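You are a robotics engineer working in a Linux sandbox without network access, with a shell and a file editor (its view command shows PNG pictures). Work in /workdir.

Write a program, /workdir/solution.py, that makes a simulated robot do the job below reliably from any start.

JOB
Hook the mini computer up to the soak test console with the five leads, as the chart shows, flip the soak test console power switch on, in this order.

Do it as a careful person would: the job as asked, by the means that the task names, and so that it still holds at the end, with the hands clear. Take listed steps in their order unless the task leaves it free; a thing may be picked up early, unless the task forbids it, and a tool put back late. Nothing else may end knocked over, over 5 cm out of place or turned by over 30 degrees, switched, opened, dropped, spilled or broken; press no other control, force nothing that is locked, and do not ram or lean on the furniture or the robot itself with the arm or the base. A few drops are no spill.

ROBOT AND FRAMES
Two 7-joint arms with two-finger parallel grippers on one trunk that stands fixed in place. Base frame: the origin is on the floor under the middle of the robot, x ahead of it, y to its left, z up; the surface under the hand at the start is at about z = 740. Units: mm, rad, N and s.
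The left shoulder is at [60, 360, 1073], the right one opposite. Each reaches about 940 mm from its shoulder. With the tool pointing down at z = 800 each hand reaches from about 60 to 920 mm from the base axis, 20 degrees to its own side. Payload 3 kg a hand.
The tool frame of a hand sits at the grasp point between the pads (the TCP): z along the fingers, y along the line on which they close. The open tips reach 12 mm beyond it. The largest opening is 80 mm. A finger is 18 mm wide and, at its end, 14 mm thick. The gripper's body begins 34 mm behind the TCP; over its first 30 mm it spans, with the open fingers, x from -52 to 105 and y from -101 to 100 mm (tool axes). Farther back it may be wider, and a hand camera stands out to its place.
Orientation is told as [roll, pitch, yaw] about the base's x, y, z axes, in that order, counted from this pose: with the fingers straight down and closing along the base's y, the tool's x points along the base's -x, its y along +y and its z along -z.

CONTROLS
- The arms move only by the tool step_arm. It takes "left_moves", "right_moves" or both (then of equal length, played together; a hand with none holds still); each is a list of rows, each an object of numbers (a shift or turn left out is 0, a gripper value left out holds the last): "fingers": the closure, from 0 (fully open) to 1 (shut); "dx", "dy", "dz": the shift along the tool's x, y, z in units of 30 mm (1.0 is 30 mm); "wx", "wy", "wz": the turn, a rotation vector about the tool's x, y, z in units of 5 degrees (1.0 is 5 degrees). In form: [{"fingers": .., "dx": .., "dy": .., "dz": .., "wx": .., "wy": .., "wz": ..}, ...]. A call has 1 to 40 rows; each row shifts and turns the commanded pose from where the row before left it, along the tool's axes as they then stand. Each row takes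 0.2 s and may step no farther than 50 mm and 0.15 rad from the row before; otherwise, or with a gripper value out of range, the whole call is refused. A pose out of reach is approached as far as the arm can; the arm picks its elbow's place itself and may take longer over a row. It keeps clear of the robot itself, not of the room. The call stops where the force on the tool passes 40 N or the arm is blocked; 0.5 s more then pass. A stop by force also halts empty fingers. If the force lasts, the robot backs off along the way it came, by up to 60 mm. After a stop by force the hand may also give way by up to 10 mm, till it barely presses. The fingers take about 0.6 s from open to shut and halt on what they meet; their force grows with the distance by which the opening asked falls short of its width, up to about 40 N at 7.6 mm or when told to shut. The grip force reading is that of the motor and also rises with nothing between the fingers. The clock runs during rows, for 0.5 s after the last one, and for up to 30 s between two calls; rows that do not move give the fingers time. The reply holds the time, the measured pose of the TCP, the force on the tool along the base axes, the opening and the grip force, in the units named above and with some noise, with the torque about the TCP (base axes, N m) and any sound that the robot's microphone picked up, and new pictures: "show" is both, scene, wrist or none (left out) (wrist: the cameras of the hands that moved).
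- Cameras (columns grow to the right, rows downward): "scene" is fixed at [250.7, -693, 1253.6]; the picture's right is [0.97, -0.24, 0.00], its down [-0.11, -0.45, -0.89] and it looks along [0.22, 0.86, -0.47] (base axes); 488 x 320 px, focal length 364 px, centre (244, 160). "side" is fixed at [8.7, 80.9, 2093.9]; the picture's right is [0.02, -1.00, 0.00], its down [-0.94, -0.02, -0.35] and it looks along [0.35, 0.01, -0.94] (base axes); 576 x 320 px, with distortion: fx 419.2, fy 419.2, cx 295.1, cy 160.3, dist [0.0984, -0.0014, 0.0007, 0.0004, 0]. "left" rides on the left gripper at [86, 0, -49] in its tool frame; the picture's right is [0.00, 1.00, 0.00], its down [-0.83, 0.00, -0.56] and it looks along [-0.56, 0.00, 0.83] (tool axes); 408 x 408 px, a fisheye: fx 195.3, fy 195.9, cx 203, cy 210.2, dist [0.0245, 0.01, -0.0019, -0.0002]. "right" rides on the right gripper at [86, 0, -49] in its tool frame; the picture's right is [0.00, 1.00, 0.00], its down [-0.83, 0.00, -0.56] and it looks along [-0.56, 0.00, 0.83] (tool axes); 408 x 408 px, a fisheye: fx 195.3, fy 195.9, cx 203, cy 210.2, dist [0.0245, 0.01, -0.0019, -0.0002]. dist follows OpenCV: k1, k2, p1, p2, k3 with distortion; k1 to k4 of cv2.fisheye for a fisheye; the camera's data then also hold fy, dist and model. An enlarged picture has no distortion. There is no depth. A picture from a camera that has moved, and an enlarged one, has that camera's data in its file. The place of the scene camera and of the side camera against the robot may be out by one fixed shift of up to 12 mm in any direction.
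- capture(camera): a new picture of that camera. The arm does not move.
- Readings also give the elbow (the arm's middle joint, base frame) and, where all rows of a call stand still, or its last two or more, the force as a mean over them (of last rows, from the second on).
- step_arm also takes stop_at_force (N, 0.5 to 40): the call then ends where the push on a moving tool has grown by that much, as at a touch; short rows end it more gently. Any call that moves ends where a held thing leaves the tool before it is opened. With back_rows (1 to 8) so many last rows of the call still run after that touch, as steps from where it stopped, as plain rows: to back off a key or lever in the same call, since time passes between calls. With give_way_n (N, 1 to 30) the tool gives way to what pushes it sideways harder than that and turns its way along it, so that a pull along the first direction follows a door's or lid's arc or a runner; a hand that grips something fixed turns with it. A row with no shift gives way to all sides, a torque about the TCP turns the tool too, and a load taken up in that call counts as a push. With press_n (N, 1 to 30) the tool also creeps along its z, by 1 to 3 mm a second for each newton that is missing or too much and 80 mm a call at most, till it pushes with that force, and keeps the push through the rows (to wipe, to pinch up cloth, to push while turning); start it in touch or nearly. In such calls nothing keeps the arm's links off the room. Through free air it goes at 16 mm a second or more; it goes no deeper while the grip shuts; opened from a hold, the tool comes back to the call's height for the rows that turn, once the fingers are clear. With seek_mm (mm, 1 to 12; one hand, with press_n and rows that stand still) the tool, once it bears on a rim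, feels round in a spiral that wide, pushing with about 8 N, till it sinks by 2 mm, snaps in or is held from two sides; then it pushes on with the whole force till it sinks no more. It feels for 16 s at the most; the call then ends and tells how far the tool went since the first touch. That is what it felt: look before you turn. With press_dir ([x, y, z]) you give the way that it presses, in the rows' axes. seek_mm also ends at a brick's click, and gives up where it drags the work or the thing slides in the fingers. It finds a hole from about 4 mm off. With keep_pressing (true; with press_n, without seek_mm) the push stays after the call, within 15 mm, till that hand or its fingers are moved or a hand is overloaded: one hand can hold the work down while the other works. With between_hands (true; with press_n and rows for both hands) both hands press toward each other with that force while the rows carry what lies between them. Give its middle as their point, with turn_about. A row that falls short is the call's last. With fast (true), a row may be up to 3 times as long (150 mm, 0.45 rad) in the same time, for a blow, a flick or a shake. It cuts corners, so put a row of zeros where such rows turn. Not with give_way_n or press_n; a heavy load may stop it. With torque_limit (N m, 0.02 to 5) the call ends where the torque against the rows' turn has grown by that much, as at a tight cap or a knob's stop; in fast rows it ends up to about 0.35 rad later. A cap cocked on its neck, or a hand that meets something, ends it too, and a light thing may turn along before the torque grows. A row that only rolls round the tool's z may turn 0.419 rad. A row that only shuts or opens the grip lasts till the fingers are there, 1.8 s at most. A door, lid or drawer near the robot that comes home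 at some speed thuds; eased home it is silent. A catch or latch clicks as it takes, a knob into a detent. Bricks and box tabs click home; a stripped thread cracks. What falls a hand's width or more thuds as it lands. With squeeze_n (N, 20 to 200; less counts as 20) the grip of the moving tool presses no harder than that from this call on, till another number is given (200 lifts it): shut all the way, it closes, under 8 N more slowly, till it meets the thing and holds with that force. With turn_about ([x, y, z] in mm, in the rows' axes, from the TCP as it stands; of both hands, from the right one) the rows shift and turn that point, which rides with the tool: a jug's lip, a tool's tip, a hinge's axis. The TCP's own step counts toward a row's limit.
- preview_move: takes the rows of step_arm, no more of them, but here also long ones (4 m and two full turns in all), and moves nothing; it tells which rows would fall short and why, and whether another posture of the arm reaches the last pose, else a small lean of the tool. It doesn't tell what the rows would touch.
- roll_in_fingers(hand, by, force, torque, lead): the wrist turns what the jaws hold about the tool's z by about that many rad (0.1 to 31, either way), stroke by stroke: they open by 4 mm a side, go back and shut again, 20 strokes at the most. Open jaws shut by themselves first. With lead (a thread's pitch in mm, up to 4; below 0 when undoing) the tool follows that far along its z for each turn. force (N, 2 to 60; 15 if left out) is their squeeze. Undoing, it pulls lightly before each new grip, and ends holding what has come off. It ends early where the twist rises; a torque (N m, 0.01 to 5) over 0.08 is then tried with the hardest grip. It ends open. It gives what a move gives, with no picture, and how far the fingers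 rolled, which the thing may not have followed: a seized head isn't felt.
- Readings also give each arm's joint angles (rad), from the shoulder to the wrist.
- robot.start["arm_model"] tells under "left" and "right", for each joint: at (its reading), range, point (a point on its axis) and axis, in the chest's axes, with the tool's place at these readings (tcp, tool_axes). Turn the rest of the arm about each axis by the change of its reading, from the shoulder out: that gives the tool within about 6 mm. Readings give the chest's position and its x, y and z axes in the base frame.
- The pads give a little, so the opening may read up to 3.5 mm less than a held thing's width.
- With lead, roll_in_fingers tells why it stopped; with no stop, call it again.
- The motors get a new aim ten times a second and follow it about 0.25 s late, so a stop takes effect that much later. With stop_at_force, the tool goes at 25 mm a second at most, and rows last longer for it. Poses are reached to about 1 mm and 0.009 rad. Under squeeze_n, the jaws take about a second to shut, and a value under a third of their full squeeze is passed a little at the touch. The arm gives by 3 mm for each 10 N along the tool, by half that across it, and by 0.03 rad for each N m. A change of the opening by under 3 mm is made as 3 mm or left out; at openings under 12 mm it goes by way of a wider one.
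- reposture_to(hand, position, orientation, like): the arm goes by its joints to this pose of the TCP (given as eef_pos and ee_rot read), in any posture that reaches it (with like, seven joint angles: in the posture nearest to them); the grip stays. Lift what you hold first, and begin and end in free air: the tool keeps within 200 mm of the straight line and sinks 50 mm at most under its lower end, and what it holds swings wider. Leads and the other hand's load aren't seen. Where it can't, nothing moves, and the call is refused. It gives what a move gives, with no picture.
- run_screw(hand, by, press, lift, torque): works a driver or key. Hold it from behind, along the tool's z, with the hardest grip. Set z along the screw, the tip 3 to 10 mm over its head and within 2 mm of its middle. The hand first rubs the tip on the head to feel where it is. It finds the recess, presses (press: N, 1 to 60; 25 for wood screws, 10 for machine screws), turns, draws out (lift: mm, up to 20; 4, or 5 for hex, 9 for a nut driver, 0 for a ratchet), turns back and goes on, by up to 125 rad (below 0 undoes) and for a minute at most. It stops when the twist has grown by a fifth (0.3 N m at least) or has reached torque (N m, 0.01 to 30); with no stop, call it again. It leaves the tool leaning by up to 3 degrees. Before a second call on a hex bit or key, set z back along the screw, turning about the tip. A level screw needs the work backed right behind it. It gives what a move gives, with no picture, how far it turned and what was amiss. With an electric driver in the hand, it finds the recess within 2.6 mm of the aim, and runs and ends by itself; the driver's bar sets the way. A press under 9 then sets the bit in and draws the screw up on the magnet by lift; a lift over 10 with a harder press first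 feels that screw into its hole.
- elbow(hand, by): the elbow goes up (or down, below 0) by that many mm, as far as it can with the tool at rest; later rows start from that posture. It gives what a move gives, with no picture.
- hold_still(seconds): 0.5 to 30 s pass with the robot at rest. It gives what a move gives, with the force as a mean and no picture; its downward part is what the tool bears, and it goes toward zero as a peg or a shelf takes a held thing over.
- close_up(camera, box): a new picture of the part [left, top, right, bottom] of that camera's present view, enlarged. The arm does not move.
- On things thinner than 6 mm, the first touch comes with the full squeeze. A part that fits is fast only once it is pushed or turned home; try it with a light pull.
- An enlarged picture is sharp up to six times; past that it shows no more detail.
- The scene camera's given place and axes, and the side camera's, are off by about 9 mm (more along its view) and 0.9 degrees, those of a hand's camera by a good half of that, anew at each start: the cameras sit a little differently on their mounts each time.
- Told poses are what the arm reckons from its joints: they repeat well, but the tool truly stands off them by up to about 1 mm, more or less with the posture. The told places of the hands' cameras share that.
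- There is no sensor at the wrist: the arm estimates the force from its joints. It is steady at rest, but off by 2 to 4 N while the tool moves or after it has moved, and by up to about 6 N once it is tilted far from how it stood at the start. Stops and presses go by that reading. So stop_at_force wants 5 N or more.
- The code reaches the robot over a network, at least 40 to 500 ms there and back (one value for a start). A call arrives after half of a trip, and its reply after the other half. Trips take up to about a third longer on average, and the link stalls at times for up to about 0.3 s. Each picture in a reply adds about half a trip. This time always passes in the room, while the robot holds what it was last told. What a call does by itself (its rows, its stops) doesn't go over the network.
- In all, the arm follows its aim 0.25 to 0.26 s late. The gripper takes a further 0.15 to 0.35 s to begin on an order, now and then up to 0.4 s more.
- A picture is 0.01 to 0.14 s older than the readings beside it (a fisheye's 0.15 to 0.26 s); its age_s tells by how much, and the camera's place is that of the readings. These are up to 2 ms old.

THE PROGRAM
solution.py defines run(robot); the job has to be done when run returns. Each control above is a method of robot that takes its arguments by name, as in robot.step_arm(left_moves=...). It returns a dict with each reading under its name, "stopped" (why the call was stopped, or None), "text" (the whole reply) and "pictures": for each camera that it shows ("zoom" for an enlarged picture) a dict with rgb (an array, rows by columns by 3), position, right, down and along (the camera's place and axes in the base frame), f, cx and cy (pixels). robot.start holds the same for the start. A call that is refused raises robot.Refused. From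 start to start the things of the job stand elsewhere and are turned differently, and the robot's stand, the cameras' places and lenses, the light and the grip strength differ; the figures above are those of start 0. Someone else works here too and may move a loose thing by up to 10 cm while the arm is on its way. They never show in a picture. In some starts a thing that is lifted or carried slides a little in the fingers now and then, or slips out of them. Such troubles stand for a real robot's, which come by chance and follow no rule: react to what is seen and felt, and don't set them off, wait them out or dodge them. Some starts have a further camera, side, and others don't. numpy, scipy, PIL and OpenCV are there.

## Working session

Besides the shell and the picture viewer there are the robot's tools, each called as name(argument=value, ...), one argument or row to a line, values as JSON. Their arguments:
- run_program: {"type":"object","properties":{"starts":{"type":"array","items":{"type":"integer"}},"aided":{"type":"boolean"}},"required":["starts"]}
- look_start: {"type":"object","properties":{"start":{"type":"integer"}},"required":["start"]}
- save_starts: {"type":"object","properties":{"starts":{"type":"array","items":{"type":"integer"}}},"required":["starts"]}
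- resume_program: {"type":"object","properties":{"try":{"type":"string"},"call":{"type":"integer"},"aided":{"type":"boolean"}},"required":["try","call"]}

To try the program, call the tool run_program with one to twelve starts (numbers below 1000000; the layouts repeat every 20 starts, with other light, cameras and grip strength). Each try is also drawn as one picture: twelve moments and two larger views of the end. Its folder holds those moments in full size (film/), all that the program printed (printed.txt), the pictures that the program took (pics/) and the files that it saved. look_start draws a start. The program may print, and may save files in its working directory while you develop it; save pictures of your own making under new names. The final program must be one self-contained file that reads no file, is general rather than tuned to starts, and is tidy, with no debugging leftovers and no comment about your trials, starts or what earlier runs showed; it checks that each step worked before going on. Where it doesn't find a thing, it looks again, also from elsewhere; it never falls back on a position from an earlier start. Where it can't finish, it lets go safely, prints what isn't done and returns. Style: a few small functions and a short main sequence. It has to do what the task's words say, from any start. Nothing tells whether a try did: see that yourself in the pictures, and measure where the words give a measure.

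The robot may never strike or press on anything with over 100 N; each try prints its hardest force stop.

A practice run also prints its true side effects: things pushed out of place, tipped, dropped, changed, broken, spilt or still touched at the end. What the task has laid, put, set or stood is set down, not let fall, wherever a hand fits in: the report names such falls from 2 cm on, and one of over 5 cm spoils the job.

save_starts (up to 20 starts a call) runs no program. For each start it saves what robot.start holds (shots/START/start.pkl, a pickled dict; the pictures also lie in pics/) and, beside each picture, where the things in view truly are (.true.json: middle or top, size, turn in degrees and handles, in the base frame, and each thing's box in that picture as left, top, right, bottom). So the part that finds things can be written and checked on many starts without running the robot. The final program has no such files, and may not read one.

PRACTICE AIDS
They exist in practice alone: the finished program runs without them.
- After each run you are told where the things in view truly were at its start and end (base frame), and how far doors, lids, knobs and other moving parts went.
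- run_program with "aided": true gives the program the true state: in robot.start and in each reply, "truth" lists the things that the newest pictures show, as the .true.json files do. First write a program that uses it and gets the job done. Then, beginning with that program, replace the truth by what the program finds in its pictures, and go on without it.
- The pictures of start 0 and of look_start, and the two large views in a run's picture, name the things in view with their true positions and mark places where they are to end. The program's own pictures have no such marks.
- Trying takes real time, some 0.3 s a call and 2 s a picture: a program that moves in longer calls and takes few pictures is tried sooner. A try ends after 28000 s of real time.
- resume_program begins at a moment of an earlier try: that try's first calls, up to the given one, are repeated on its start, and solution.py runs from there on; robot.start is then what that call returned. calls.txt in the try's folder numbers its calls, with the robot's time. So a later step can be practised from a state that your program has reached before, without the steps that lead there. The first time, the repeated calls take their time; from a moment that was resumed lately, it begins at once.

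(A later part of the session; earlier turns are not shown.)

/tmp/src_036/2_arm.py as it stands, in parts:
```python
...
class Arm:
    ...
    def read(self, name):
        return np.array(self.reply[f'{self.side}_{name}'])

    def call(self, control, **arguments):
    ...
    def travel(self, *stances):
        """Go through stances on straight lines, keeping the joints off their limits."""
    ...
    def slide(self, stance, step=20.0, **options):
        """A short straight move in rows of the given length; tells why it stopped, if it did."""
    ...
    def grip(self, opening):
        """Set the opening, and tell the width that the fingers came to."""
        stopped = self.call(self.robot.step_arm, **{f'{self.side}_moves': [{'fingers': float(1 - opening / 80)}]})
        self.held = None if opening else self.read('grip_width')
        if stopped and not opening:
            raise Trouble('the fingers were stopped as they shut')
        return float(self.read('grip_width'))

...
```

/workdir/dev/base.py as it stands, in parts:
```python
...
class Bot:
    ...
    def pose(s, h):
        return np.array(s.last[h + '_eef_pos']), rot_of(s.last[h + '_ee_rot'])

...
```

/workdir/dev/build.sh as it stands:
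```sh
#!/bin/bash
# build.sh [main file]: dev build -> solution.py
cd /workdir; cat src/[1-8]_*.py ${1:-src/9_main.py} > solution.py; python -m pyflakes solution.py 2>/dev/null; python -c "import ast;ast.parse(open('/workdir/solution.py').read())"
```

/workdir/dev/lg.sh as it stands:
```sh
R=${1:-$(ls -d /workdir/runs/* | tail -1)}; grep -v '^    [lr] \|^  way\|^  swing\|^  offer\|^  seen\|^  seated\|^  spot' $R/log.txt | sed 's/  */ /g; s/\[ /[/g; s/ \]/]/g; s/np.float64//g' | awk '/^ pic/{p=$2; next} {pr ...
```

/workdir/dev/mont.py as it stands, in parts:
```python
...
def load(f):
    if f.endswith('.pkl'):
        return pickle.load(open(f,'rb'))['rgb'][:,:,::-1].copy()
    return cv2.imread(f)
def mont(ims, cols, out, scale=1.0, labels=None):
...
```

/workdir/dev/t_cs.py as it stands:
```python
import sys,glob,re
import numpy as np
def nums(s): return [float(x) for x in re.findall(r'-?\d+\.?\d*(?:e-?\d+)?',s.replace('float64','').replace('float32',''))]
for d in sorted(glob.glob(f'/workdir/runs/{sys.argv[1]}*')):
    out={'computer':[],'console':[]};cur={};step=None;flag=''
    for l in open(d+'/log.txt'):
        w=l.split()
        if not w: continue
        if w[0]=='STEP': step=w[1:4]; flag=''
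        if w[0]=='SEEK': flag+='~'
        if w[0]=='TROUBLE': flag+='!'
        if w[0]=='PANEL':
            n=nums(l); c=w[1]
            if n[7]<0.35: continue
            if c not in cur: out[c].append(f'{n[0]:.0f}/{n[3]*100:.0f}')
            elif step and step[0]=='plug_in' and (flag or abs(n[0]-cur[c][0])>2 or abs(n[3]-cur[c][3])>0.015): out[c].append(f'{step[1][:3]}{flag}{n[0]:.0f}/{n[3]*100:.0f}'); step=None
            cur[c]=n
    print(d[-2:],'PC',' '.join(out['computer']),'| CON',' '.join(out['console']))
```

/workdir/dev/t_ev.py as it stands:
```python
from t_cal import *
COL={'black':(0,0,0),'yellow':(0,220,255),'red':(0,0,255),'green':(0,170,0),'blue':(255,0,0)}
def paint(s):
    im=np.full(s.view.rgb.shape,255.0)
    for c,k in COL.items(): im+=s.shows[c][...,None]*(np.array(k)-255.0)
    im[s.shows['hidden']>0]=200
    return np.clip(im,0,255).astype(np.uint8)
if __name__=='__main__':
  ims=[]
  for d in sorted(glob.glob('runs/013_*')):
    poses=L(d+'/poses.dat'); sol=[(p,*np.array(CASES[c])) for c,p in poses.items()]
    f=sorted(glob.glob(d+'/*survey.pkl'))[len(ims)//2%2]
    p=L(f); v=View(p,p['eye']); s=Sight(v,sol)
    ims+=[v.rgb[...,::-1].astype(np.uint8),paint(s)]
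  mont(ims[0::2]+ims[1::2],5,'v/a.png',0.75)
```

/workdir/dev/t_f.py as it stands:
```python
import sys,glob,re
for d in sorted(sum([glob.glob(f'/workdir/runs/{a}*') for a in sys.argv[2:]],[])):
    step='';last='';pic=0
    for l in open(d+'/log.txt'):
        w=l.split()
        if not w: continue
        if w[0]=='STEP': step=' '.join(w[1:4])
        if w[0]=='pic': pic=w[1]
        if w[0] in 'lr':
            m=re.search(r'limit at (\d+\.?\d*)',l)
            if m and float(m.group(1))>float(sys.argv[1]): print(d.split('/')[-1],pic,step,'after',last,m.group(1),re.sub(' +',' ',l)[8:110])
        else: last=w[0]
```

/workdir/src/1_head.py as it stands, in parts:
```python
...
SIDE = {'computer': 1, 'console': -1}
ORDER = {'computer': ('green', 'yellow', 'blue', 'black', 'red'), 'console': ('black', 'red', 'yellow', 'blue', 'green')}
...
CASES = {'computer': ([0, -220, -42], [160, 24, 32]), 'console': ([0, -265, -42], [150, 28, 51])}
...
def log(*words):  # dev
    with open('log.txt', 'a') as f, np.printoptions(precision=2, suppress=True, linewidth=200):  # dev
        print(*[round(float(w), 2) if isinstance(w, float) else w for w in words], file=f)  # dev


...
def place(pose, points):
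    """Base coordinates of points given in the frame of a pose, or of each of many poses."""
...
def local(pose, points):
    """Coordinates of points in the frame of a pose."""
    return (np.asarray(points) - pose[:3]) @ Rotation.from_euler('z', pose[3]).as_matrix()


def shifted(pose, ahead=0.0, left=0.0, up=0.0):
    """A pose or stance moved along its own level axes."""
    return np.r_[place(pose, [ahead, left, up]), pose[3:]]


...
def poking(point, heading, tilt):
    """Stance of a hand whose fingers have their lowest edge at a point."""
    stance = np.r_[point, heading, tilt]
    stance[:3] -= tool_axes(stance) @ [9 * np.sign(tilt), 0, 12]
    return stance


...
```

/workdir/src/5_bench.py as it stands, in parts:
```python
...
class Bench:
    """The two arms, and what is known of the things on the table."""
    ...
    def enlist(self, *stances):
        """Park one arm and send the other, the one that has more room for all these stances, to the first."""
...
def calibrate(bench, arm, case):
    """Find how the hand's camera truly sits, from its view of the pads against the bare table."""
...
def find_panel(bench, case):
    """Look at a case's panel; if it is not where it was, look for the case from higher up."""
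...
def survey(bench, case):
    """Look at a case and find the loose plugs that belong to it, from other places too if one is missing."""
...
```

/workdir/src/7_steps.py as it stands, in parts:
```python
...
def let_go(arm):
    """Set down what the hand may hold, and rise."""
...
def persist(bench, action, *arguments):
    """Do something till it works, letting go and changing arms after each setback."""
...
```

```bash
cd /workdir; python dev/sm.py 037; for s in 101 107 118 24; do echo == $s; bash dev/lg.sh runs/037_start$s 120 | grep "pushed\|PANEL\|ROOM\|TROUBLE\|STEP" | cut -c1-110; done; python - <<'E'
import sys,glob; sys.path.insert(0,'/workdir/dev'); sys.path.insert(0,'/workdir')
from t_plug import *
ims=[];lab=[]
for s in (101,107,118,24):
    fs=sorted(glob.glob(f'runs/037_start{s}/*survey.pkl'))
    for f in (fs[:2]+fs[-2:]+fs*4)[:4]:
        ims.append(L(f)['rgb'][...,::-1].astype(np.uint8)); lab.append(f'{s} '+f.split('/')[-1][:3])
mont(ims,4,'v/a.png',0.8,lab)
E
```

```text
037_start101 Qred Qgre END 237.8 
     12:panel [33.19, 10.18, 0.0, 0.5721327]
037_start107 Qred Qbla Qblu Qred Qgre Qblu Qbla Qyel END 136.6 
037_start118 Qred Qgre END 204.1 
     11:hover green [-1.58 0.63 0. ] -0.01 0.85 truly [-4.1 -0.73 0.5 -0.02]
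037_start24 Qred Qblu Qgre END 217.6 
     6:seen black [-21.11, -170.83, -1.91, 0.4] [-0.29, 8.69]
     7:seen black [-22.44, -169.85, -1.98, 0.34] [-0.51, 10.23]
     8:seen black [-21.07, -170.3, -1.87, 0.4] [0.57, 8.78]
     18:seen green [-199.71, -111.01, -1.55, 0.76] [-21.57, 0.49]
== 101
3:PANEL console [523.5 75.33 782. 0.04] moved [-12.5 -4.67 0.] 0.58468515 left
4:PANEL computer [514.3 343.01 782. 0.14] moved [2.58 10.49 0.] 0.5691069 left
5:PANEL console [523.3 75.4 782. 0.04] moved [-0.19 0.08 0.] 0.5884157 left
6:STEP square red console 0 36.4
7: pushed 37 [33.04 -3.55 -8.41] [-0.5 -1.4 0.4] []
7: pushed 37 [21.66 0.03 0.09] [0.1 -1. 1.] []
8:PANEL console [525.08 70.2 782. 0.09] moved [1.56 -5.27 0.] 0.606682 left
9:PANEL computer [514.43 342.83 782. 0.14] moved [0.1 -0.2 0.] 0.56404084 left
10:STEP square green computer 0 129.0
11: pushed 24 [44.58 1.44 -3.51] [-27.6 -0.6 -3.] []
11: pushed 24 [16.48 -0.22 -0.61] [0.6 -0.5 0.3] []
12:PANEL computer [545.82 357.67 782. 0.01] moved [33.19 10.18 0.] 0.5721327 left
13:PANEL computer [545.51 357.67 782. 0.01] moved [-0.3 0. 0.] 0.54160845 left
15:PANEL console [525.27 69.67 782. 0.09] moved [0.15 -0.54 0.] 0.5991775 left
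16:ROOM -5.51
== 107
3:PANEL console [475.45 148.34 782. -0.04] moved [5.45 5.34 0.] 0.69464445 left
4:PANEL computer [477.75 418.23 782. -0.03] moved [-2.05 4.74 0.] 0.7048397 left
5:PANEL console [475.35 148.22 782. -0.04] moved [-0.1 -0.12 0.] 0.6996742 left
6:STEP square red console 0 30.6
6:STEP square black console 0 30.6
6:STEP square blue console 0 30.6
7: pushed 37 [36.35 -3.53 -1.11] [-7. 0.5 1.4] []
7: pushed 37 [29.42 0.79 -1.81] [-5.4 1.4 -0.3] []
8:PANEL console [498.57 145.66 782. -0.01] moved [23.29 -1.73 0.] 0.72882146 left
9:PANEL computer [477.43 418.13 782. -0.03] moved [-0.32 -0.11 0.] 0.707545 left
10:STEP square red computer 0 123.7
10:STEP square green computer 0 123.7
10:STEP square blue computer 0 123.7
10:STEP square black computer 0 123.7
10:STEP square yellow computer 0 123.7
11:PANEL computer [477.4 418.13 782. -0.03] moved [-0.03 -0. 0.] 0.7085362 left
12:PANEL computer [477.46 418.13 782. -0.03] moved [0.06 0. 0.] 0.70547485 left
14:PANEL console [499.17 145.89 782. -0.01] moved [0.6 0.24 0.] 0.7041681 left
15:ROOM 9.2
== 118
3:PANEL console [526.25 85.33 782. 0.06] moved [-7.75 7.33 0.] 0.7132228 left
4:PANEL computer [549.88 374.14 782. -0.] moved [3.63 -0.19 0.] 0.6764997 left
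5:PANEL console [526.43 85.45 782. 0.06] moved [0.18 0.11 0.] 0.7108371 left
6:STEP square red console 0 32.5
7: pushed 37 [25.06 -3.26 0.29] [-6.1 -3.2 -1.2] []
7: pushed 37 [32.03 -0.38 0.59] [0.3 -0.1 -0.5] []
8:PANEL console [540.71 88.21 782. 0.03] moved [14.43 1.86 0.] 0.72209835 left
9:PANEL computer [549.53 374.14 782. -0.] moved [-0.35 -0. 0.] 0.6620188 left
10:STEP square green computer 0 117.4
11: pushed 24 [3.47 0.44 0.29] [0.2 -0.6 -1.4] []
11: pushed 24 [4.96 -0.36 -0.01] [-0.9 0.2 -0.8] []
12:PANEL computer [550.79 374.37 782. -0.] moved [1.26 0.23 0.] 0.6438312 left
13:PANEL computer [550.86 374.26 782. -0.] moved [0.06 -0.11 0.] 0.64144355 left
15:PANEL console [541.33 88.51 782. 0.03] moved [0.63 0.28 0.] 0.707771 left
16:ROOM -1.95
== 24
3:PANEL console [637.36 139.88 782. -0.05] moved [15.36 1.88 0.] 0.56945115 left
4:PANEL computer [641.76 431.37 782. -0.05] moved [5.21 -5.74 0.] 0.51095027 left
5:PANEL console [637.08 139.58 782. -0.05] moved [-0.26 -0.32 0.] 0.5691775 left
8:STEP square red console 0 41.6
8:STEP square blue console 0 41.6
9: pushed 37 [23.06 -4.37 -2.31] [-3.8 0. 0.] []
9: pushed 37 [10.1 -0.78 -0.61] [-6.1 0.1 -0.5] []
10:PANEL console [649.69 135.5 782. -0.01] moved [12.81 -3.41 0.] 0.5939748 left
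11:PANEL computer [641.6 431.48 782. -0.05] moved [-0.16 0.1 0.] 0.51174486 left
12:STEP square green computer 0 124.8
13: pushed 24 [8.07 0.13 -0.41] [0. -0.8 -1.7] []
13: pushed 24 [39.57 -1.05 -7.61] [-30.7 -1.9 -5.1] []
14:PANEL computer [648.15 427.69 782. -0.] moved [6.72 -3.49 0.] 0.51699686 left
15:PANEL computer [648.25 427.69 782. -0.] moved [0.1 -0. 0.] 0.521684 left
17:PANEL console [649.46 135.19 782. -0.01] moved [-0.23 -0.3 0.] 0.5690488 left
18:ROOM 9.2
```

View /workdir/v/a.png

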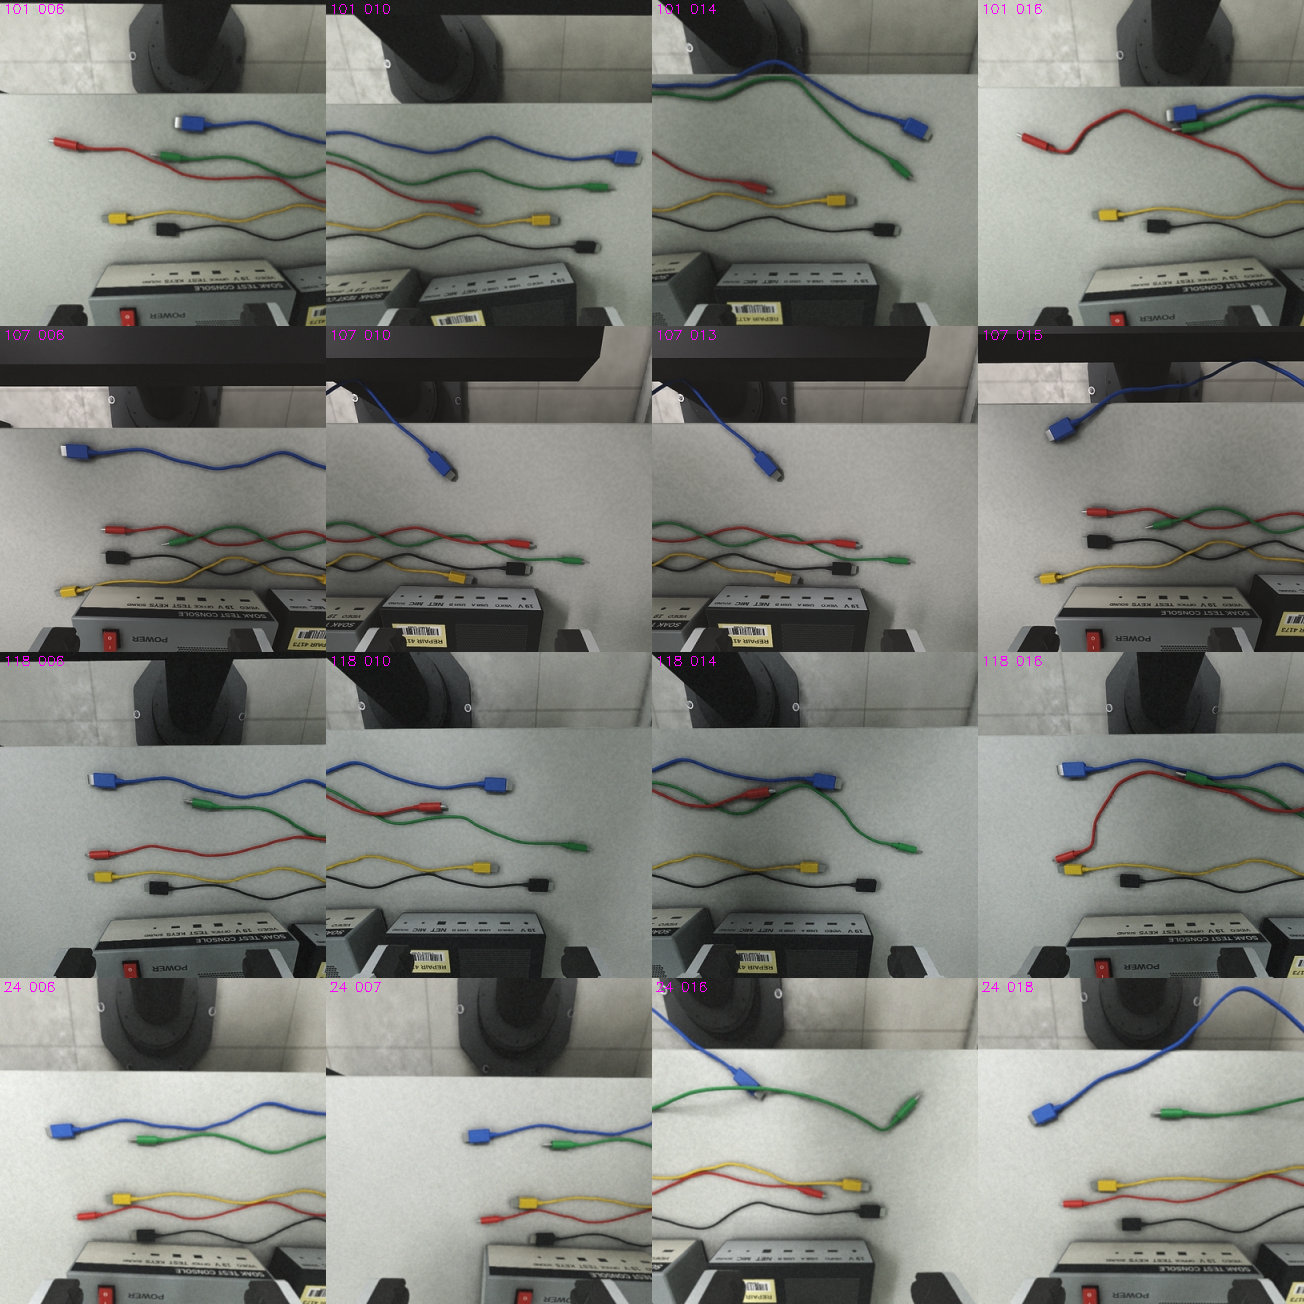

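```bash
cd /workdir; python - <<'E'
import glob,re,numpy as np
def nums(s): return [float(x) for x in re.findall(r'-?\d+\.?\d*(?:e-?\d+)?',s.replace('float64',''))]
for d in sorted(glob.glob('runs/03[147]_*')):
    P={'computer':[],'console':[]}
    for l in open(d+'/log.txt'):
        w=l.split()
        if w[:1]==['PANEL'] and nums(l)[7]>.35: P[w[1]].append(nums(l)[:4])
    def f(p,a,b): return f"{p[0]-a*np.sin(p[3]):.0f},{p[0]-b*np.sin(p[3]):.0f}"
    c,k=P['computer'],P['console']
    print(d[5:],'first',f(c[0],24,-220),f(k[0],28,-265),'| squared',f(c[2],24,-220),f(k[2 if '037' in d else 1],28,-265),'| last',f(c[-1],24,-220),f(k[-1],28,-265))
E
ls runs/037_start101/film | head -20; python -c "
import cv2,glob
a=cv2.imread('runs/037_start101/film.png'); print(a.shape)"
```

```text
031_start22 first 488,490 476,490 | squared 498,498 480,500 | last 498,498 497,497
031_start24 first 643,631 639,624 | squared 650,647 642,642 | last 650,647 643,643
031_start25 first 579,574 599,585 | squared 599,599 600,600 | last 599,597 600,600
031_start27 first 473,470 472,466 | squared 495,485 475,490 | last 496,496 495,489
031_start30 first 494,472 486,463 | squared 496,489 493,490 | last 495,495 497,491
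031_start33 first 472,492 485,485 | squared 489,498 494,500 | last 498,498 494,499
031_start35 first 571,576 599,599 | squared 588,600 600,600 | last 601,599 600,600
031_start37 first 484,469 476,494 | squared 496,491 497,497 | last 498,498 497,497
031_start38 first 547,547 521,541 | squared 548,548 523,547 | last 548,548 546,546
031_start39 first 598,581 592,575 | squared 598,596 598,598 | last 598,598 598,598
034_start101 first 511,547 522,534 | squared 537,549 526,549 | last 546,541 542,550
034_start102 first 488,488 475,487 | squared 496,496 481,496 | last 497,495 497,494
034_start104 first 641,633 635,624 | squared 648,648 641,647 | last 648,648 643,646
034_start105 first 576,576 597,585 | squared 597,599 598,601 | last 597,600 597,600
034_start107 first 478,471 476,467 | squared 500,479 482,491 | last 501,498 493,490
034_start110 first 492,470 486,466 | squared 497,497 494,491 | last 498,495 497,491
034_start112 first 476,493 494,491 | squared 498,498 499,496 | last 499,497 499,496
034_start113 first 473,490 486,483 | squared 499,499 491,497 | last 499,497 498,498
034_start115 first 570,575 598,595 | squared 599,592 599,596 | last 600,597 601,598
034_start117 first 487,473 480,497 | squared 502,502 502,502 | last 501,501 502,499
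034_start118 first 550,550 525,543 | squared 551,551 550,550 | last 551,551 551,548
034_start119 first 595,576 590,572 | squared 595,588 592,595 | last 595,595 595,595
037_start101 first 511,545 522,534 | squared 546,548 523,549 | last 545,548 523,549
037_start107 first 478,471 477,465 | squared 478,471 499,496 | last 478,471 499,497
037_start118 first 550,550 525,542 | squared 551,551 540,549 | last 551,551 540,549
037_start24 first 643,631 639,624 | squared 648,648 650,647 | last 648,648 650,647
00_0s.png
01_16s.png
02_30s.png
03_48s.png
04_71s.png
05_84s.png
06_108s.png
07_124s.png
08_147s.png
09_178s.png
10_203s.png
11_238s.png
(1000, 1280, 3)
```

View /workdir/runs/037_start101/film.png

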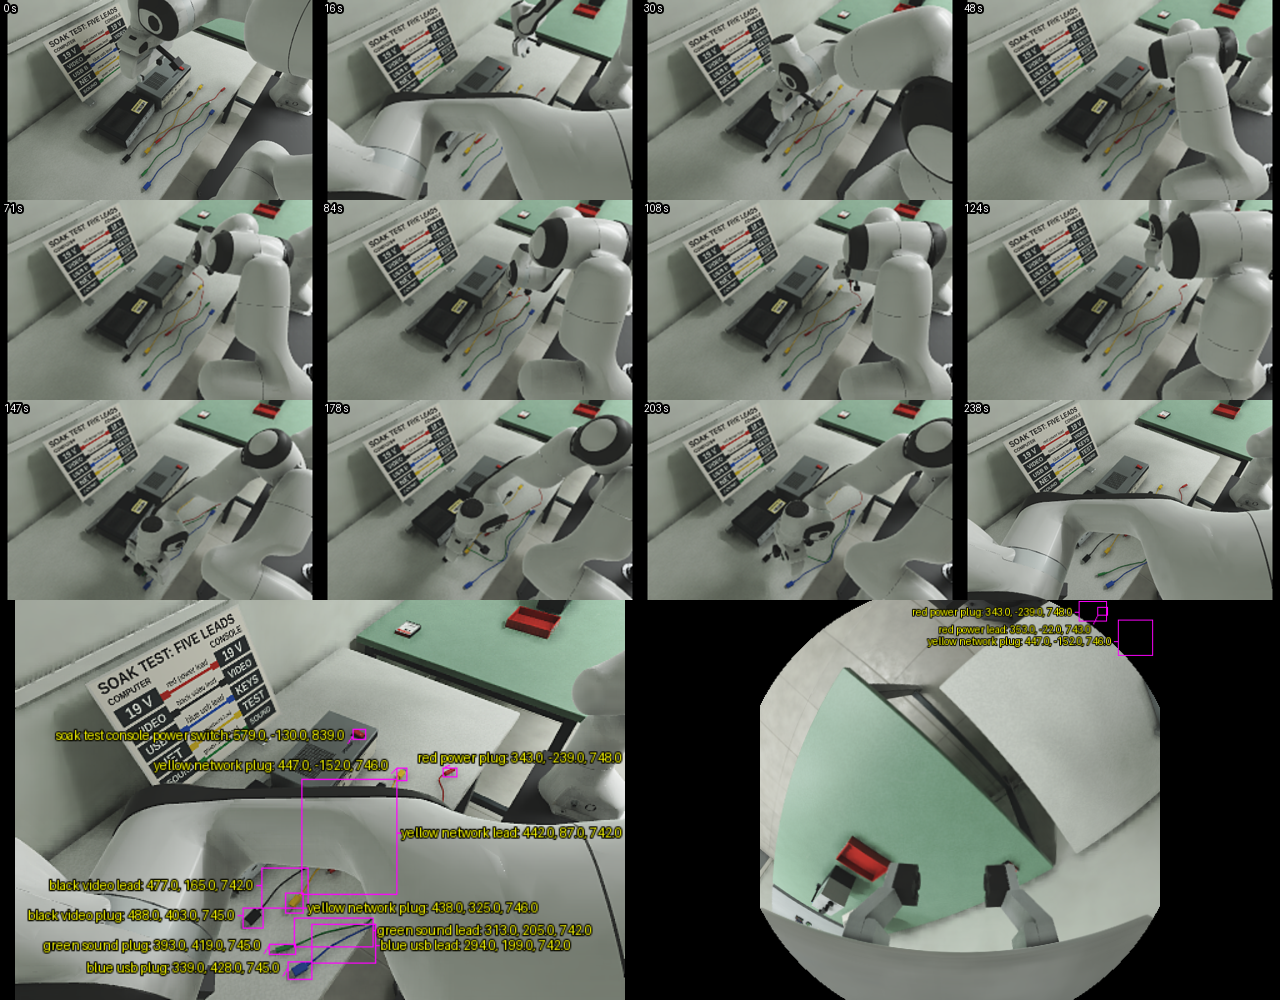

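```bash
cd /workdir && python dev/t_cs.py 027; python dev/t_cs.py 028; cat dev/t_push.py | head -30; python dev/t_push.py 028 2>&1 | cut -c1-260 | head -30; python dev/t_f.py 45 027 028 031 034 | cut -c1-170
```

```text
12 PC 477/6 gre~477/8 | CON 493/-2
13 PC 475/6 gre~474/11 yel~486/5 blu488/4 bla496/-0 gre499/-1 | CON 486/-1 blu~487/-1
18 PC 547/-1 blu~548/1 bla547/-1 red547/-1 | CON 525/6 bla~531/4 blu~532/3 gre535/2
t2 PC 489/-0 gre489/3 bla497/-0 | CON 478/3 gre480/2
t6 PC 591/2 gre~591/2 yel~!596/2 yel~596/1 | CON 568/-3 yel~569/-3 gre573/-5
t7 PC 473/-1 gre~483/7 yel~!486/5 yel!486/5 yel~490/4 blu492/2 red495/1 | CON 472/-1 bla474/-2
20 PC 497/-1 yel~497/0 | CON 495/-4 yel~495/-4
21 PC 518/13 gre518/15 yel~519/14 bla~519/14 | CON 527/2 bla547/-4 red~547/-4
23 PC 570/8 gre!569/8 gre~573/13 bla~599/0 | CON 577/-2 bla~597/-9
25 PC 578/-2 gre~583/7 blu~!566/2 blu~598/-2 red~599/-1 | CON 598/-5 bla~598/-7
29 PC 567/7 gre~570/12 yel~573/10 bla~597/-1 | CON 579/-8 bla~595/-13 gre~596/-11
30 PC 491/-9 gre~!494/-3 gre!494/-3 | CON 484/-8
31 PC 568/12 gre~569/14 yel~569/14 bla573/12 red~!562/15 red~598/0 | CON 573/-1 bla~588/-6 gre~592/-3
32 PC 478/9 gre!478/9 gre479/11 yel~479/11 bla~499/1 | CON 493/1 bla~496/-2 red~496/-2 yel~496/-2
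35 PC 571/2 gre572/5 yel~581/8 bla~599/-0 | CON 598/-0
37 PC 482/-6 gre~491/3 yel!489/2 | CON 478/5
39 PC 596/-7 gre599/0 bla598/0 | CON 591/-6
47 PC 474/-1 gre481/7 yel~489/4 bla494/2 red497/1 | CON 473/-1 bla~495/-10 red~495/-10 gre~496/-6
import sys,glob,re,numpy as np
def nums(s): return [float(x) for x in re.findall(r'-?\d+\.?\d*(?:e-?\d+)?',s.replace('float64',''))]
ok=[]
for d in sorted(sum([glob.glob(f'/workdir/runs/{a}*') for a in sys.argv[1:]],[])):
    cur=None;last=None
    def flush():
        if cur and len(cur['p'])>0:
            if len(cur['p'])==1 and cur['p'][0][1]: ok.append((cur['c'],cur['p'][0][0][0]+cur['h'][0],cur['h'][2]))
            else: print(d.split('start')[-1].ljust(2),cur['pic'].ljust(3),cur['c'],'hand',cur['h'][:3],'as',cur['as'],' | '.join(f"{np.round(a,1).tolist()}{'*' if s else ''}" for a,s in cur['p']))
    for l in open(d+'/log.txt'):
        w=l.split()
        if not w: continue
        if w[0]=='pic': pic=w[1]
        if w[0]=='STEP': flush(); cur=None; c=w[2][:3]+'-'+w[3][:3]
        if w[0]=='socket':
            n=nums(l); cur=dict(c=c,pic=pic,h=n[4:8] if len(n)>7 else [0,0,0,0],p=[]); cur['as']=n[1]
        if w[0]=='pushed' and cur: cur['p'].append((nums(l)[1:4],'snap' in l))
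        if w[0]=='SEEK' and cur: cur['p'].append((nums(l)[0:3],'snap' in l))
    flush()
for c in sorted({o[0] for o in ok}): print(c,[round(o[1]) for o in ok if o[0]==c])
20 26  yel-com hand [-0.96, -0.07, 0.0] as 1.0 [-8.3, 0.7, 0.8] | [12.4, -0.1, 1.0]*
20 72  yel-con hand [1.58, -1.28, -2.0] as 0.29 [-4.2, 0.2, 0.4] | [6.1, 0.7, 1.1]*
21 23  yel-com hand [-0.07, -0.08, -1.0] as 1.31 [-8.7, 2.2, 0.9] | [12.4, 0.5, 1.2]*
21 37  bla-com hand [-1.51, 0.36, 0.0] as 1.52 [-3.0, 1.4, 0.5] | [7.7, 0.8, 0.7]*
21 68  red-con hand [-1.33, -0.07, 0.0] as 1.39 [-2.0, 1.6, 0.6] | [2.2, 0.7, -0.4] | [7.6, 2.3, -1.5]*
23 30  gre-com hand [-3.84, -0.71, 0.0] as 0.26 [0.3, -0.6, -0.1] | [16.2, -5.3, -1.0]
23 51  bla-com hand [0.61, 0.38, 0.0] as 0.08 [-2.0, 1.1, 0.5] | [27.5, 10.8, 1.4]*
23 75  bla-con hand [-5.87, -0.78, 1.0] as 0.38 [21.9, 4.3, -3.4] | [2.5, 4.4, -2.9] | [25.5, 5.0, -2.9]*
25 19  gre-com hand [-4.53, -0.27, 0.0] as 2.05 [10.9, -1.6, 0.2] | [19.0, -6.3, -0.3]*
25 33  blu-com hand [2.69, 1.41, -1.0] as 1.26 [-4.7, 2.1, 0.4] | [2.6, -0.5, 5.0] | [5.0, 7.9, 5.5]
25 55  blu-com hand [-0.32, 0.43, 1.0] as 1.1 [24.5, 3.0, 0.5] | [4.9, 5.7, 0.2]*
25 72  red-com hand [-3.14, 0.16, -1.0] as 2.05 [-0.8, 2.3, 0.1] | [2.5, 2.1, 0.6] | [9.2, 3.6, -0.8]*
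25 110 bla-con hand [2.08, 0.7, -2.0] as 1.38 [-7.0, 2.8, -0.5] | [7.3, 1.2, 2.8]*
29 25  gre-com hand [-1.76, 0.86, 0.0] as -1.33 [16.1, -4.3, -0.4] | [2.4, -1.9, 0.7] | [25.8, -3.0, 0.6]*
29 32  yel-com hand [-0.31, 0.9, -2.0] as -1.22 [-0.8, -1.9, 1.1] | [6.6, 3.7, 2.1] | [5.5, 2.6, 1.9]*
29 43  bla-com hand [0.96, 0.38, -1.0] as -1.62 [-1.3, -1.3, 0.6] | [24.8, 9.0, 2.6]*
29 70  bla-con hand [-0.93, 0.18, 3.99] as -1.19 [8.8, -1.1, 0.3] | [11.1, 3.7, -2.5]*
29 98  gre-con hand [-1.95, 0.43, -1.0] as -1.07 [1.2, -1.1, 1.5] | [4.3, 0.2, 1.9] | [12.9, -3.5, 0.3]*
30 16  gre-com hand [-2.31, 1.94, -1.0] as -1.47 [7.6, -3.5, 0.3] | [23.1, -8.0, 0.7] | [29.1, -9.4, 0.6]
31 28  gre-com hand [-1.14, 1.32, 0.0] as 0.09 [0.4, -1.7, -0.0] | [5.5, -1.1, -0.9] | [14.4, -1.1, -3.1]*
31 35  yel-com hand [-1.67, 1.51, 3.09] as 0.19 [-11.2, 0.1, 0.5] | [15.5, -0.2, -3.6]*
31 56  red-com hand [-1.26, 0.71, -2.0] as 0.61 [23.6, 4.4, -0.0] | [2.3, 6.4, 1.4] | [33.9, 6.7, -1.1]
31 69  red-com hand [-1.8, 0.64, 0.0] as 0.75 [28.0, 3.6, -0.2] | [9.7, 6.2, 0.1] | [45.9, 7.1, -1.1]*
31 89  bla-con hand [-2.92, -0.15, 5.0] as 0.28 [-3.1, -0.6, -0.0] | [10.8, 1.1, -1.7] | [20.1, 4.2, -4.5]*
31 126 gre-con hand [-2.93, 0.22, -1.0] as 0.17 [-0.6, 0.0, 0.7] | [4.7, -0.1, 1.8] | [13.6, -2.9, 0.3]*
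32 32  yel-com hand [-0.14, -0.2, 0.0] as -0.46 [-4.0, -0.4, 0.5] | [4.4, 0.4, 0.7]*
32 43  bla-com hand [1.52, 0.25, 0.0] as -0.2 [-8.9, 0.9, -0.0] | [27.9, 8.3, 0.6]*
32 61  bla-con hand [-2.53, 0.29, 3.89] as -0.01 [-3.6, 0.7, 0.1] | [9.9, 0.8, -1.7] | [10.1, 2.4, -2.0]*
32 68  red-con hand [-30.24, 0.4, -4.0] as -0.24 [-7.6, 0.3, 0.4] | [12.9, 0.1, 3.9]*
32 72  yel-con hand [0.9, -0.42, -1.0] as -0.04 [-2.9, -0.3, 0.7] | [4.8, 0.7, 0.1]*
028_start29 25 plug_in green computer after SEEK 64 242.7 [585.1 170.1 792.1] [-0.15 -0.15 0.11] F [0.7 0.9 2.7] w 9.6 q [ 1.36 0.86 -0.96 2.17 1.43 0.67 
031_start24 4  after way 104 38.9 [629. -57.2 798.2] [ 0. -0.44 -0.05] F [ 1.1 -2.1 -1.9] w 1.3 q [ 1.03 0.82 -0.4 1.82 -0.03 0.21 
031_start27 4  after way 84 40.9 [474.1 -51.6 800.4] [-0. -0.45 -0.02] F [-1.7 1. -3.6] w 0.0 q [ 1.32 0.6 -0.54 2.24 -0.5 0.09 1.
031_start30 5  after SQUARE 74 87.0 [480. 214. 798.2] [ 0.01 -0.45 -0.09] F [-1. 0.5 -0.5] w 0.7 q [ 1.43 0.6 -0.81 2.44 2.22 0.16 -1
031_start35 67 move green console after hover 48 687.8 [559.6 -44.3 760.7] [ 0. -0.33 -0.19] F [ 0.1 -0.6 3.7] w 10.4 q [-1.48 -1.17 2.19 1.88 1.41 0.5
031_start37 5  after SQUARE 46 90.1 [479.2 151.5 797.5] [ 0.01 -0.45 -0.06] F [-0.5 -0.1 0.5] w 0.0 q [ 1.54 0.66 -0.77 2.38 2.03 0.1
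034_start107 4  after way 99 40.6 [469.4 -82.6 800.2] [ 0.01 -0.45 -0.02] F [-1.3 -1.2 0.6] w 24.2 q [ 1.86 0.95 -0.89 2.1 0.98 0.3
034_start115 115 rake green console after hover 68 1237.0 [548.4 -12.4 789.3] [-0. -0.42 -0.01] F [-1.4 1.5 -1.2] w 3.0 q [ 0.78 0.59 -0.21 2.13 -0.95 0.
034_start115 133 rake green console after hover 770 1410.9 [555.2 -30.6 778.5] [-0.02 0.76 3.13] F [ 1.1 2.2 -1. ] w 7.4 q [ 0.2 0.65 0.42 2.11 -2.08 0.63
034_start118 4  after SQUARE 78 47.5 [535. 79. 799.8] [-0. -0.44 0.04] F [-0.2 0. 0.2] w 24.0 q [ 1.13 0.57 -0.6 2.38 -0.46 -0.08 1.17
034_start119 4  after way 78 45.2 [ 579.8 -176.5 795.2] [ 0.01 -0.45 -0.06] F [ 0.2 1.5 -0.6] w 24.6 q [ 1.08 0.91 -0.3 1.57 -0.27 
034_start119 5  after SQUARE 58 100.3 [578.5 159.2 799.3] [ 0. -0.45 -0.07] F [-1.3 1.5 -0.6] w 23.7 q [ 0.8 0.56 -0.47 2.39 -0.46 -0.
```

```bash
cd /workdir && grep -n -i "roll\|lean" /tmp/src_028/*.py | cut -c1-200; sed -n '/^def push/,/^def advance/p' /tmp/src_028/7_steps.py; sed -n '/^def tool_axes/,/^def lattice/p' /tmp/src_028/1_head.py
```

```text
/tmp/src_028/1_head.py:7:its body's front. A stance of a hand is (x, y, z, heading, tilt, roll): the hand's camera looks along the
/tmp/src_028/1_head.py:8:heading, a positive tilt leans the hand back toward that camera, and a positive roll leans it to the right.
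/tmp/src_028/1_head.py:102:    heading, tilt, roll = stance[3:]
/tmp/src_028/1_head.py:103:    return Rotation.from_euler('yxz', [-tilt, roll, heading]).as_matrix() * [-1, 1, -1]
/tmp/src_028/1_head.py:136:def holding(colour, pose, grip, roll=0.0):
/tmp/src_028/1_head.py:139:    return np.r_[shifted(pose, -grip.back, -rise * np.sin(roll), rise * np.cos(roll)), grip.tilt, roll]
/tmp/src_028/2_arm.py:86:        pitch, roll, heading = Rotation.from_euler('xyz', self.read('ee_rot')).as_euler('yxz')
/tmp/src_028/2_arm.py:87:        return np.r_[self.read('eef_pos'), heading, -pitch, roll]
/tmp/src_028/2_arm.py:156:                goals = np.roll(goals, -2, axis=0)
/tmp/src_028/6_plan.py:83:def roll_for(bench, case, colour):
/tmp/src_028/6_plan.py:84:    """The least roll about a plug that keeps the hand off the other case, even when its own case gives way."""
/tmp/src_028/6_plan.py:86:    for roll in -np.arange(0, 0.41 if PLUGS[colour].round else 0.06, 0.05):
/tmp/src_028/6_plan.py:87:        home = holding(colour, bench.socket(colour, case), FIRM, roll)
/tmp/src_028/6_plan.py:90:    return roll
/tmp/src_028/7_steps.py:127:    roll = roll_for(bench, case, colour)
/tmp/src_028/7_steps.py:128:    home = holding(colour, socket, FIRM, roll)
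/tmp/src_028/7_steps.py:138:    log('  socket', local(bench.cases[case], seen[:3]), score, 'in hand', truly(view, colour, shifted(arm.stance[:4], *-holding(colour, np.zeros(4), grip, roll)[:3])), 'rol
/tmp/src_028/7_steps.py:141:    arm.aim = holding(colour, socket, grip, roll)  # dev
/tmp/src_028/7_steps.py:142:    arm.slide(shifted(holding(colour, socket, grip, roll), -plug.tip - 4, aside), step=5, stop_at_force=10)
/tmp/src_028/7_steps.py:149:    arm.slide(shifted(arm.stance, 0, -30 * np.sin(roll), 30), step=5)
def push(arm, length, force):
    """Push straight ahead, slowly, till the push is so hard; tell whether a plug has snapped in."""
    arm.slide(shifted(arm.stance, length), step=1.1, stop_at_force=force)
    log('  pushed', force, local(arm.aim[:4], arm.read('eef_pos')), arm.read('contact_force'), arm.sounds)  # dev
    return arm.heard('snap')


def push_home(arm, colour):
    """Push a plug into the socket before it, feeling for the hole if it does not go in; tell whether it did."""
    arm.sounds.clear()
    if push(arm, 42, 20):
        return True
    still_held(arm, colour)
    arm.slide(shifted(arm.stance, -2))
    arm.seek()
    return arm.heard('snap') or push(arm, 20, 36)


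def plug_in(bench, case, colour, attempt):
    """Take a plug and push it into its socket."""
    plug, socket = PLUGS[colour], bench.socket(colour, case)
    if not bench.fits(colour, bench.loose[colour][None], FIRM)[0]:
        raise NoWay(f'there is no room for a firm grip on the {colour} plug')
    roll = roll_for(bench, case, colour)
    home = holding(colour, socket, FIRM, roll)
    start = holding(colour, np.r_[bench.loose[colour][:2], SOCKET_HEIGHT, bench.loose[colour][3]], FIRM)
    way = carry(bench, case, start, shifted(home, -plug.tip - 32))
    grip = take(bench, colour, FIRM, [start, *way, home, shifted(home, up=40)])
    arm = bench.arm
    arm.travel(np.r_[arm.stance[:2], home[2], arm.stance[3:]], *way)
    still_held(arm, colour)
    view = arm.look(arm.stance[:3] + lattice([-65, 15], [-22, 22], [0, 12]) @ tool_axes(arm.stance).T, 'held_' + colour)
    seen, score = fit_panel(view, bench.cases[case], 10, [SOCKETS[case][CHART[colour][case]]])
    aside = local(bench.cases[case], seen[:3])[1]
    log('  socket', local(bench.cases[case], seen[:3]), score, 'in hand', truly(view, colour, shifted(arm.stance[:4], *-holding(colour, np.zeros(4), grip, roll)[:3])), 'roll', roll)  # dev
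    if score < 0.3:
        raise Trouble(f'the socket for the {colour} plug is not seen')
    arm.aim = holding(colour, socket, grip, roll)  # dev
    arm.slide(shifted(holding(colour, socket, grip, roll), -plug.tip - 4, aside), step=5, stop_at_force=10)
    if not push_home(arm, colour):
        arm.slide(shifted(arm.stance, -50), step=5)
        raise Trouble(f'the {colour} plug did not go into the {case}')
    bench.seated.add((colour, case))
    arm.slide(shifted(arm.stance, 0.15 * min(arm.read('contact_force')[0], 0)))
    arm.grip(arm.read('grip_width') + 5)
    arm.slide(shifted(arm.stance, 0, -30 * np.sin(roll), 30), step=5)
    arm.travel(shifted(arm.stance, -15, 0, 35))


def advance(bench, case, tried):
def tool_axes(stance):
    heading, tilt, roll = stance[3:]
    return Rotation.from_euler('yxz', [-tilt, roll, heading]).as_matrix() * [-1, 1, -1]


def route(stances, step=80.0, turn=0.5):
    """The stances after the first, with more between them so that no step is long."""
    out = []
    for a, b in zip(stances, stances[1:]):
        count = max(np.linalg.norm((b - a)[:3]) / step, np.linalg.norm((b - a)[3:]) / turn, 1)
        out += list(np.linspace(a, b, int(np.ceil(count)) + 1)[1:])
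    return out


def lattice(*axes):
```

```bash
cd /workdir
cat dev/main_sq3.py | head -40
```

```text
def square(bench, case):
    pose, (low, high) = bench.cases[case], CASES[case]
    outer, inner = (poking(place(pose, [-22, left, 6]), pose[3], 0.65) for left in (high[1] - 35, low[1] + 35)[::SIDE[case]])
    arm = bench.enlist(shifted(outer, up=70), outer, shifted(outer, 50), inner, shifted(inner, 50))
    arm.grip(24)
    for stance in outer, inner, outer:
        arm.travel(stance)
        arm.slide(shifted(stance, 50), step=1.3, stop_at_force=30)
        log('  SQUARE', case, local(stance, arm.stance[:3]), arm.read('contact_force'))  # dev
        arm.slide(stance)
    let_go(arm)
    find_panel(bench, case)


def run(robot):
    bench = Bench(robot)
    try:
        for arm, case in zip(bench.arms, ORDER):
            calibrate(bench, arm, case)
        for action, case in product((find_panel, square, square), reversed(ORDER)):
            persist(bench, action, case)
    except Exception:
        import traceback
        log('TROUBLE CRASH', traceback.format_exc())
        print('CRASH')
```

save_starts(
  starts=[107],
)

```text
shots/107: start.pkl, pics/000_scene.true.json, pics/000_right.true.json, pics/000_left.true.json, pics/000_side.true.json
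```

```bash
cd /workdir && python - <<'E'
import pickle
f=pickle.load(open('/workdir/shots/107/start.pkl','rb'))['pictures']['left']['f']
f7=pickle.load(open('/workdir/shots/7/start.pkl','rb'))['pictures']['left']['f']
print(f,f7)
open('/workdir/dev/main_sq5.py','w').write('''
def tips(bench, case):
    pose, (low, high) = bench.cases[case], CASES[case]
    outer, inner = (poking(place(pose, [-26, left, 2]), pose[3], 0.45) for left in (high[1] - 35, low[1] + 35)[::SIDE[case]])
    arm = bench.enlist(shifted(outer, up=70), outer, shifted(outer, 50), inner, shifted(inner, 50))
    arm.grip(24)
    for stance in outer, inner, outer:
        arm.travel(stance)
        arm.slide(shifted(stance, 8))
        for k in range(25):
            s = arm.slide(shifted(arm.stance, 2), step=1.0)
            log('  STEPPED', case, local(stance, arm.read('eef_pos')), arm.read('contact_force'), s)
            if s or arm.read('contact_force')[0] < -35: break
        arm.slide(stance)
    let_go(arm)
    find_panel(bench, case)


def sides(bench, case):
    pose, (low, high) = bench.cases[case], CASES[case]
    for turn in (np.pi / 2, -np.pi / 2):
        outer, inner = (np.r_[place(pose, [-44 - 22, left, high[2] - 11]), pose[3] + turn, 0] for left in (high[1] - 20, low[1] + 20)[::SIDE[case]])
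        on = np.r_[np.cos(pose[3]), np.sin(pose[3]), 0, 0, 0]
        with suppress(NoWay):
            arm = bench.enlist(shifted(outer, up=50), outer, outer + 60 * on, inner, inner + 60 * on)
            break
    arm.call(arm.robot.step_arm, **{f'{arm.side}_moves': [{'fingers': 0.25}]}, squeeze_n=20)
    for stance in outer, inner, outer:
        arm.travel(stance)
        arm.slide(stance + 50 * on, step=1.3, stop_at_force=36 if case == 'console' else 24)
        log('  SQUARE', case, (arm.read('eef_pos') - stance[:3]) @ on[:3], arm.read('contact_force'), arm.read('grip_width'), arm.reply['text'].split('stops so far')[-1][:30])
        arm.slide(stance)
    arm.call(arm.robot.step_arm, **{f'{arm.side}_moves': [{'fingers': 0}]}, squeeze_n=200)
    arm.slide(shifted(arm.stance, up=50))
    find_panel(bench, case)


def run(robot):
    bench = Bench(robot)
    square = tips if abs(robot.start['pictures']['left']['f'] - %r) < 1e-6 else sides
    try:
        for arm, case in zip(bench.arms, ORDER):
            calibrate(bench, arm, case)
        for action, case in product((find_panel, square), reversed(ORDER)):
            persist(bench, action, case)
    except Exception:
        import traceback
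        log('TROUBLE CRASH', traceback.format_exc())
        print('CRASH')
''' % f7)
E
bash dev/build.sh dev/main_sq5.py
```

```text
195.3 195.3
```

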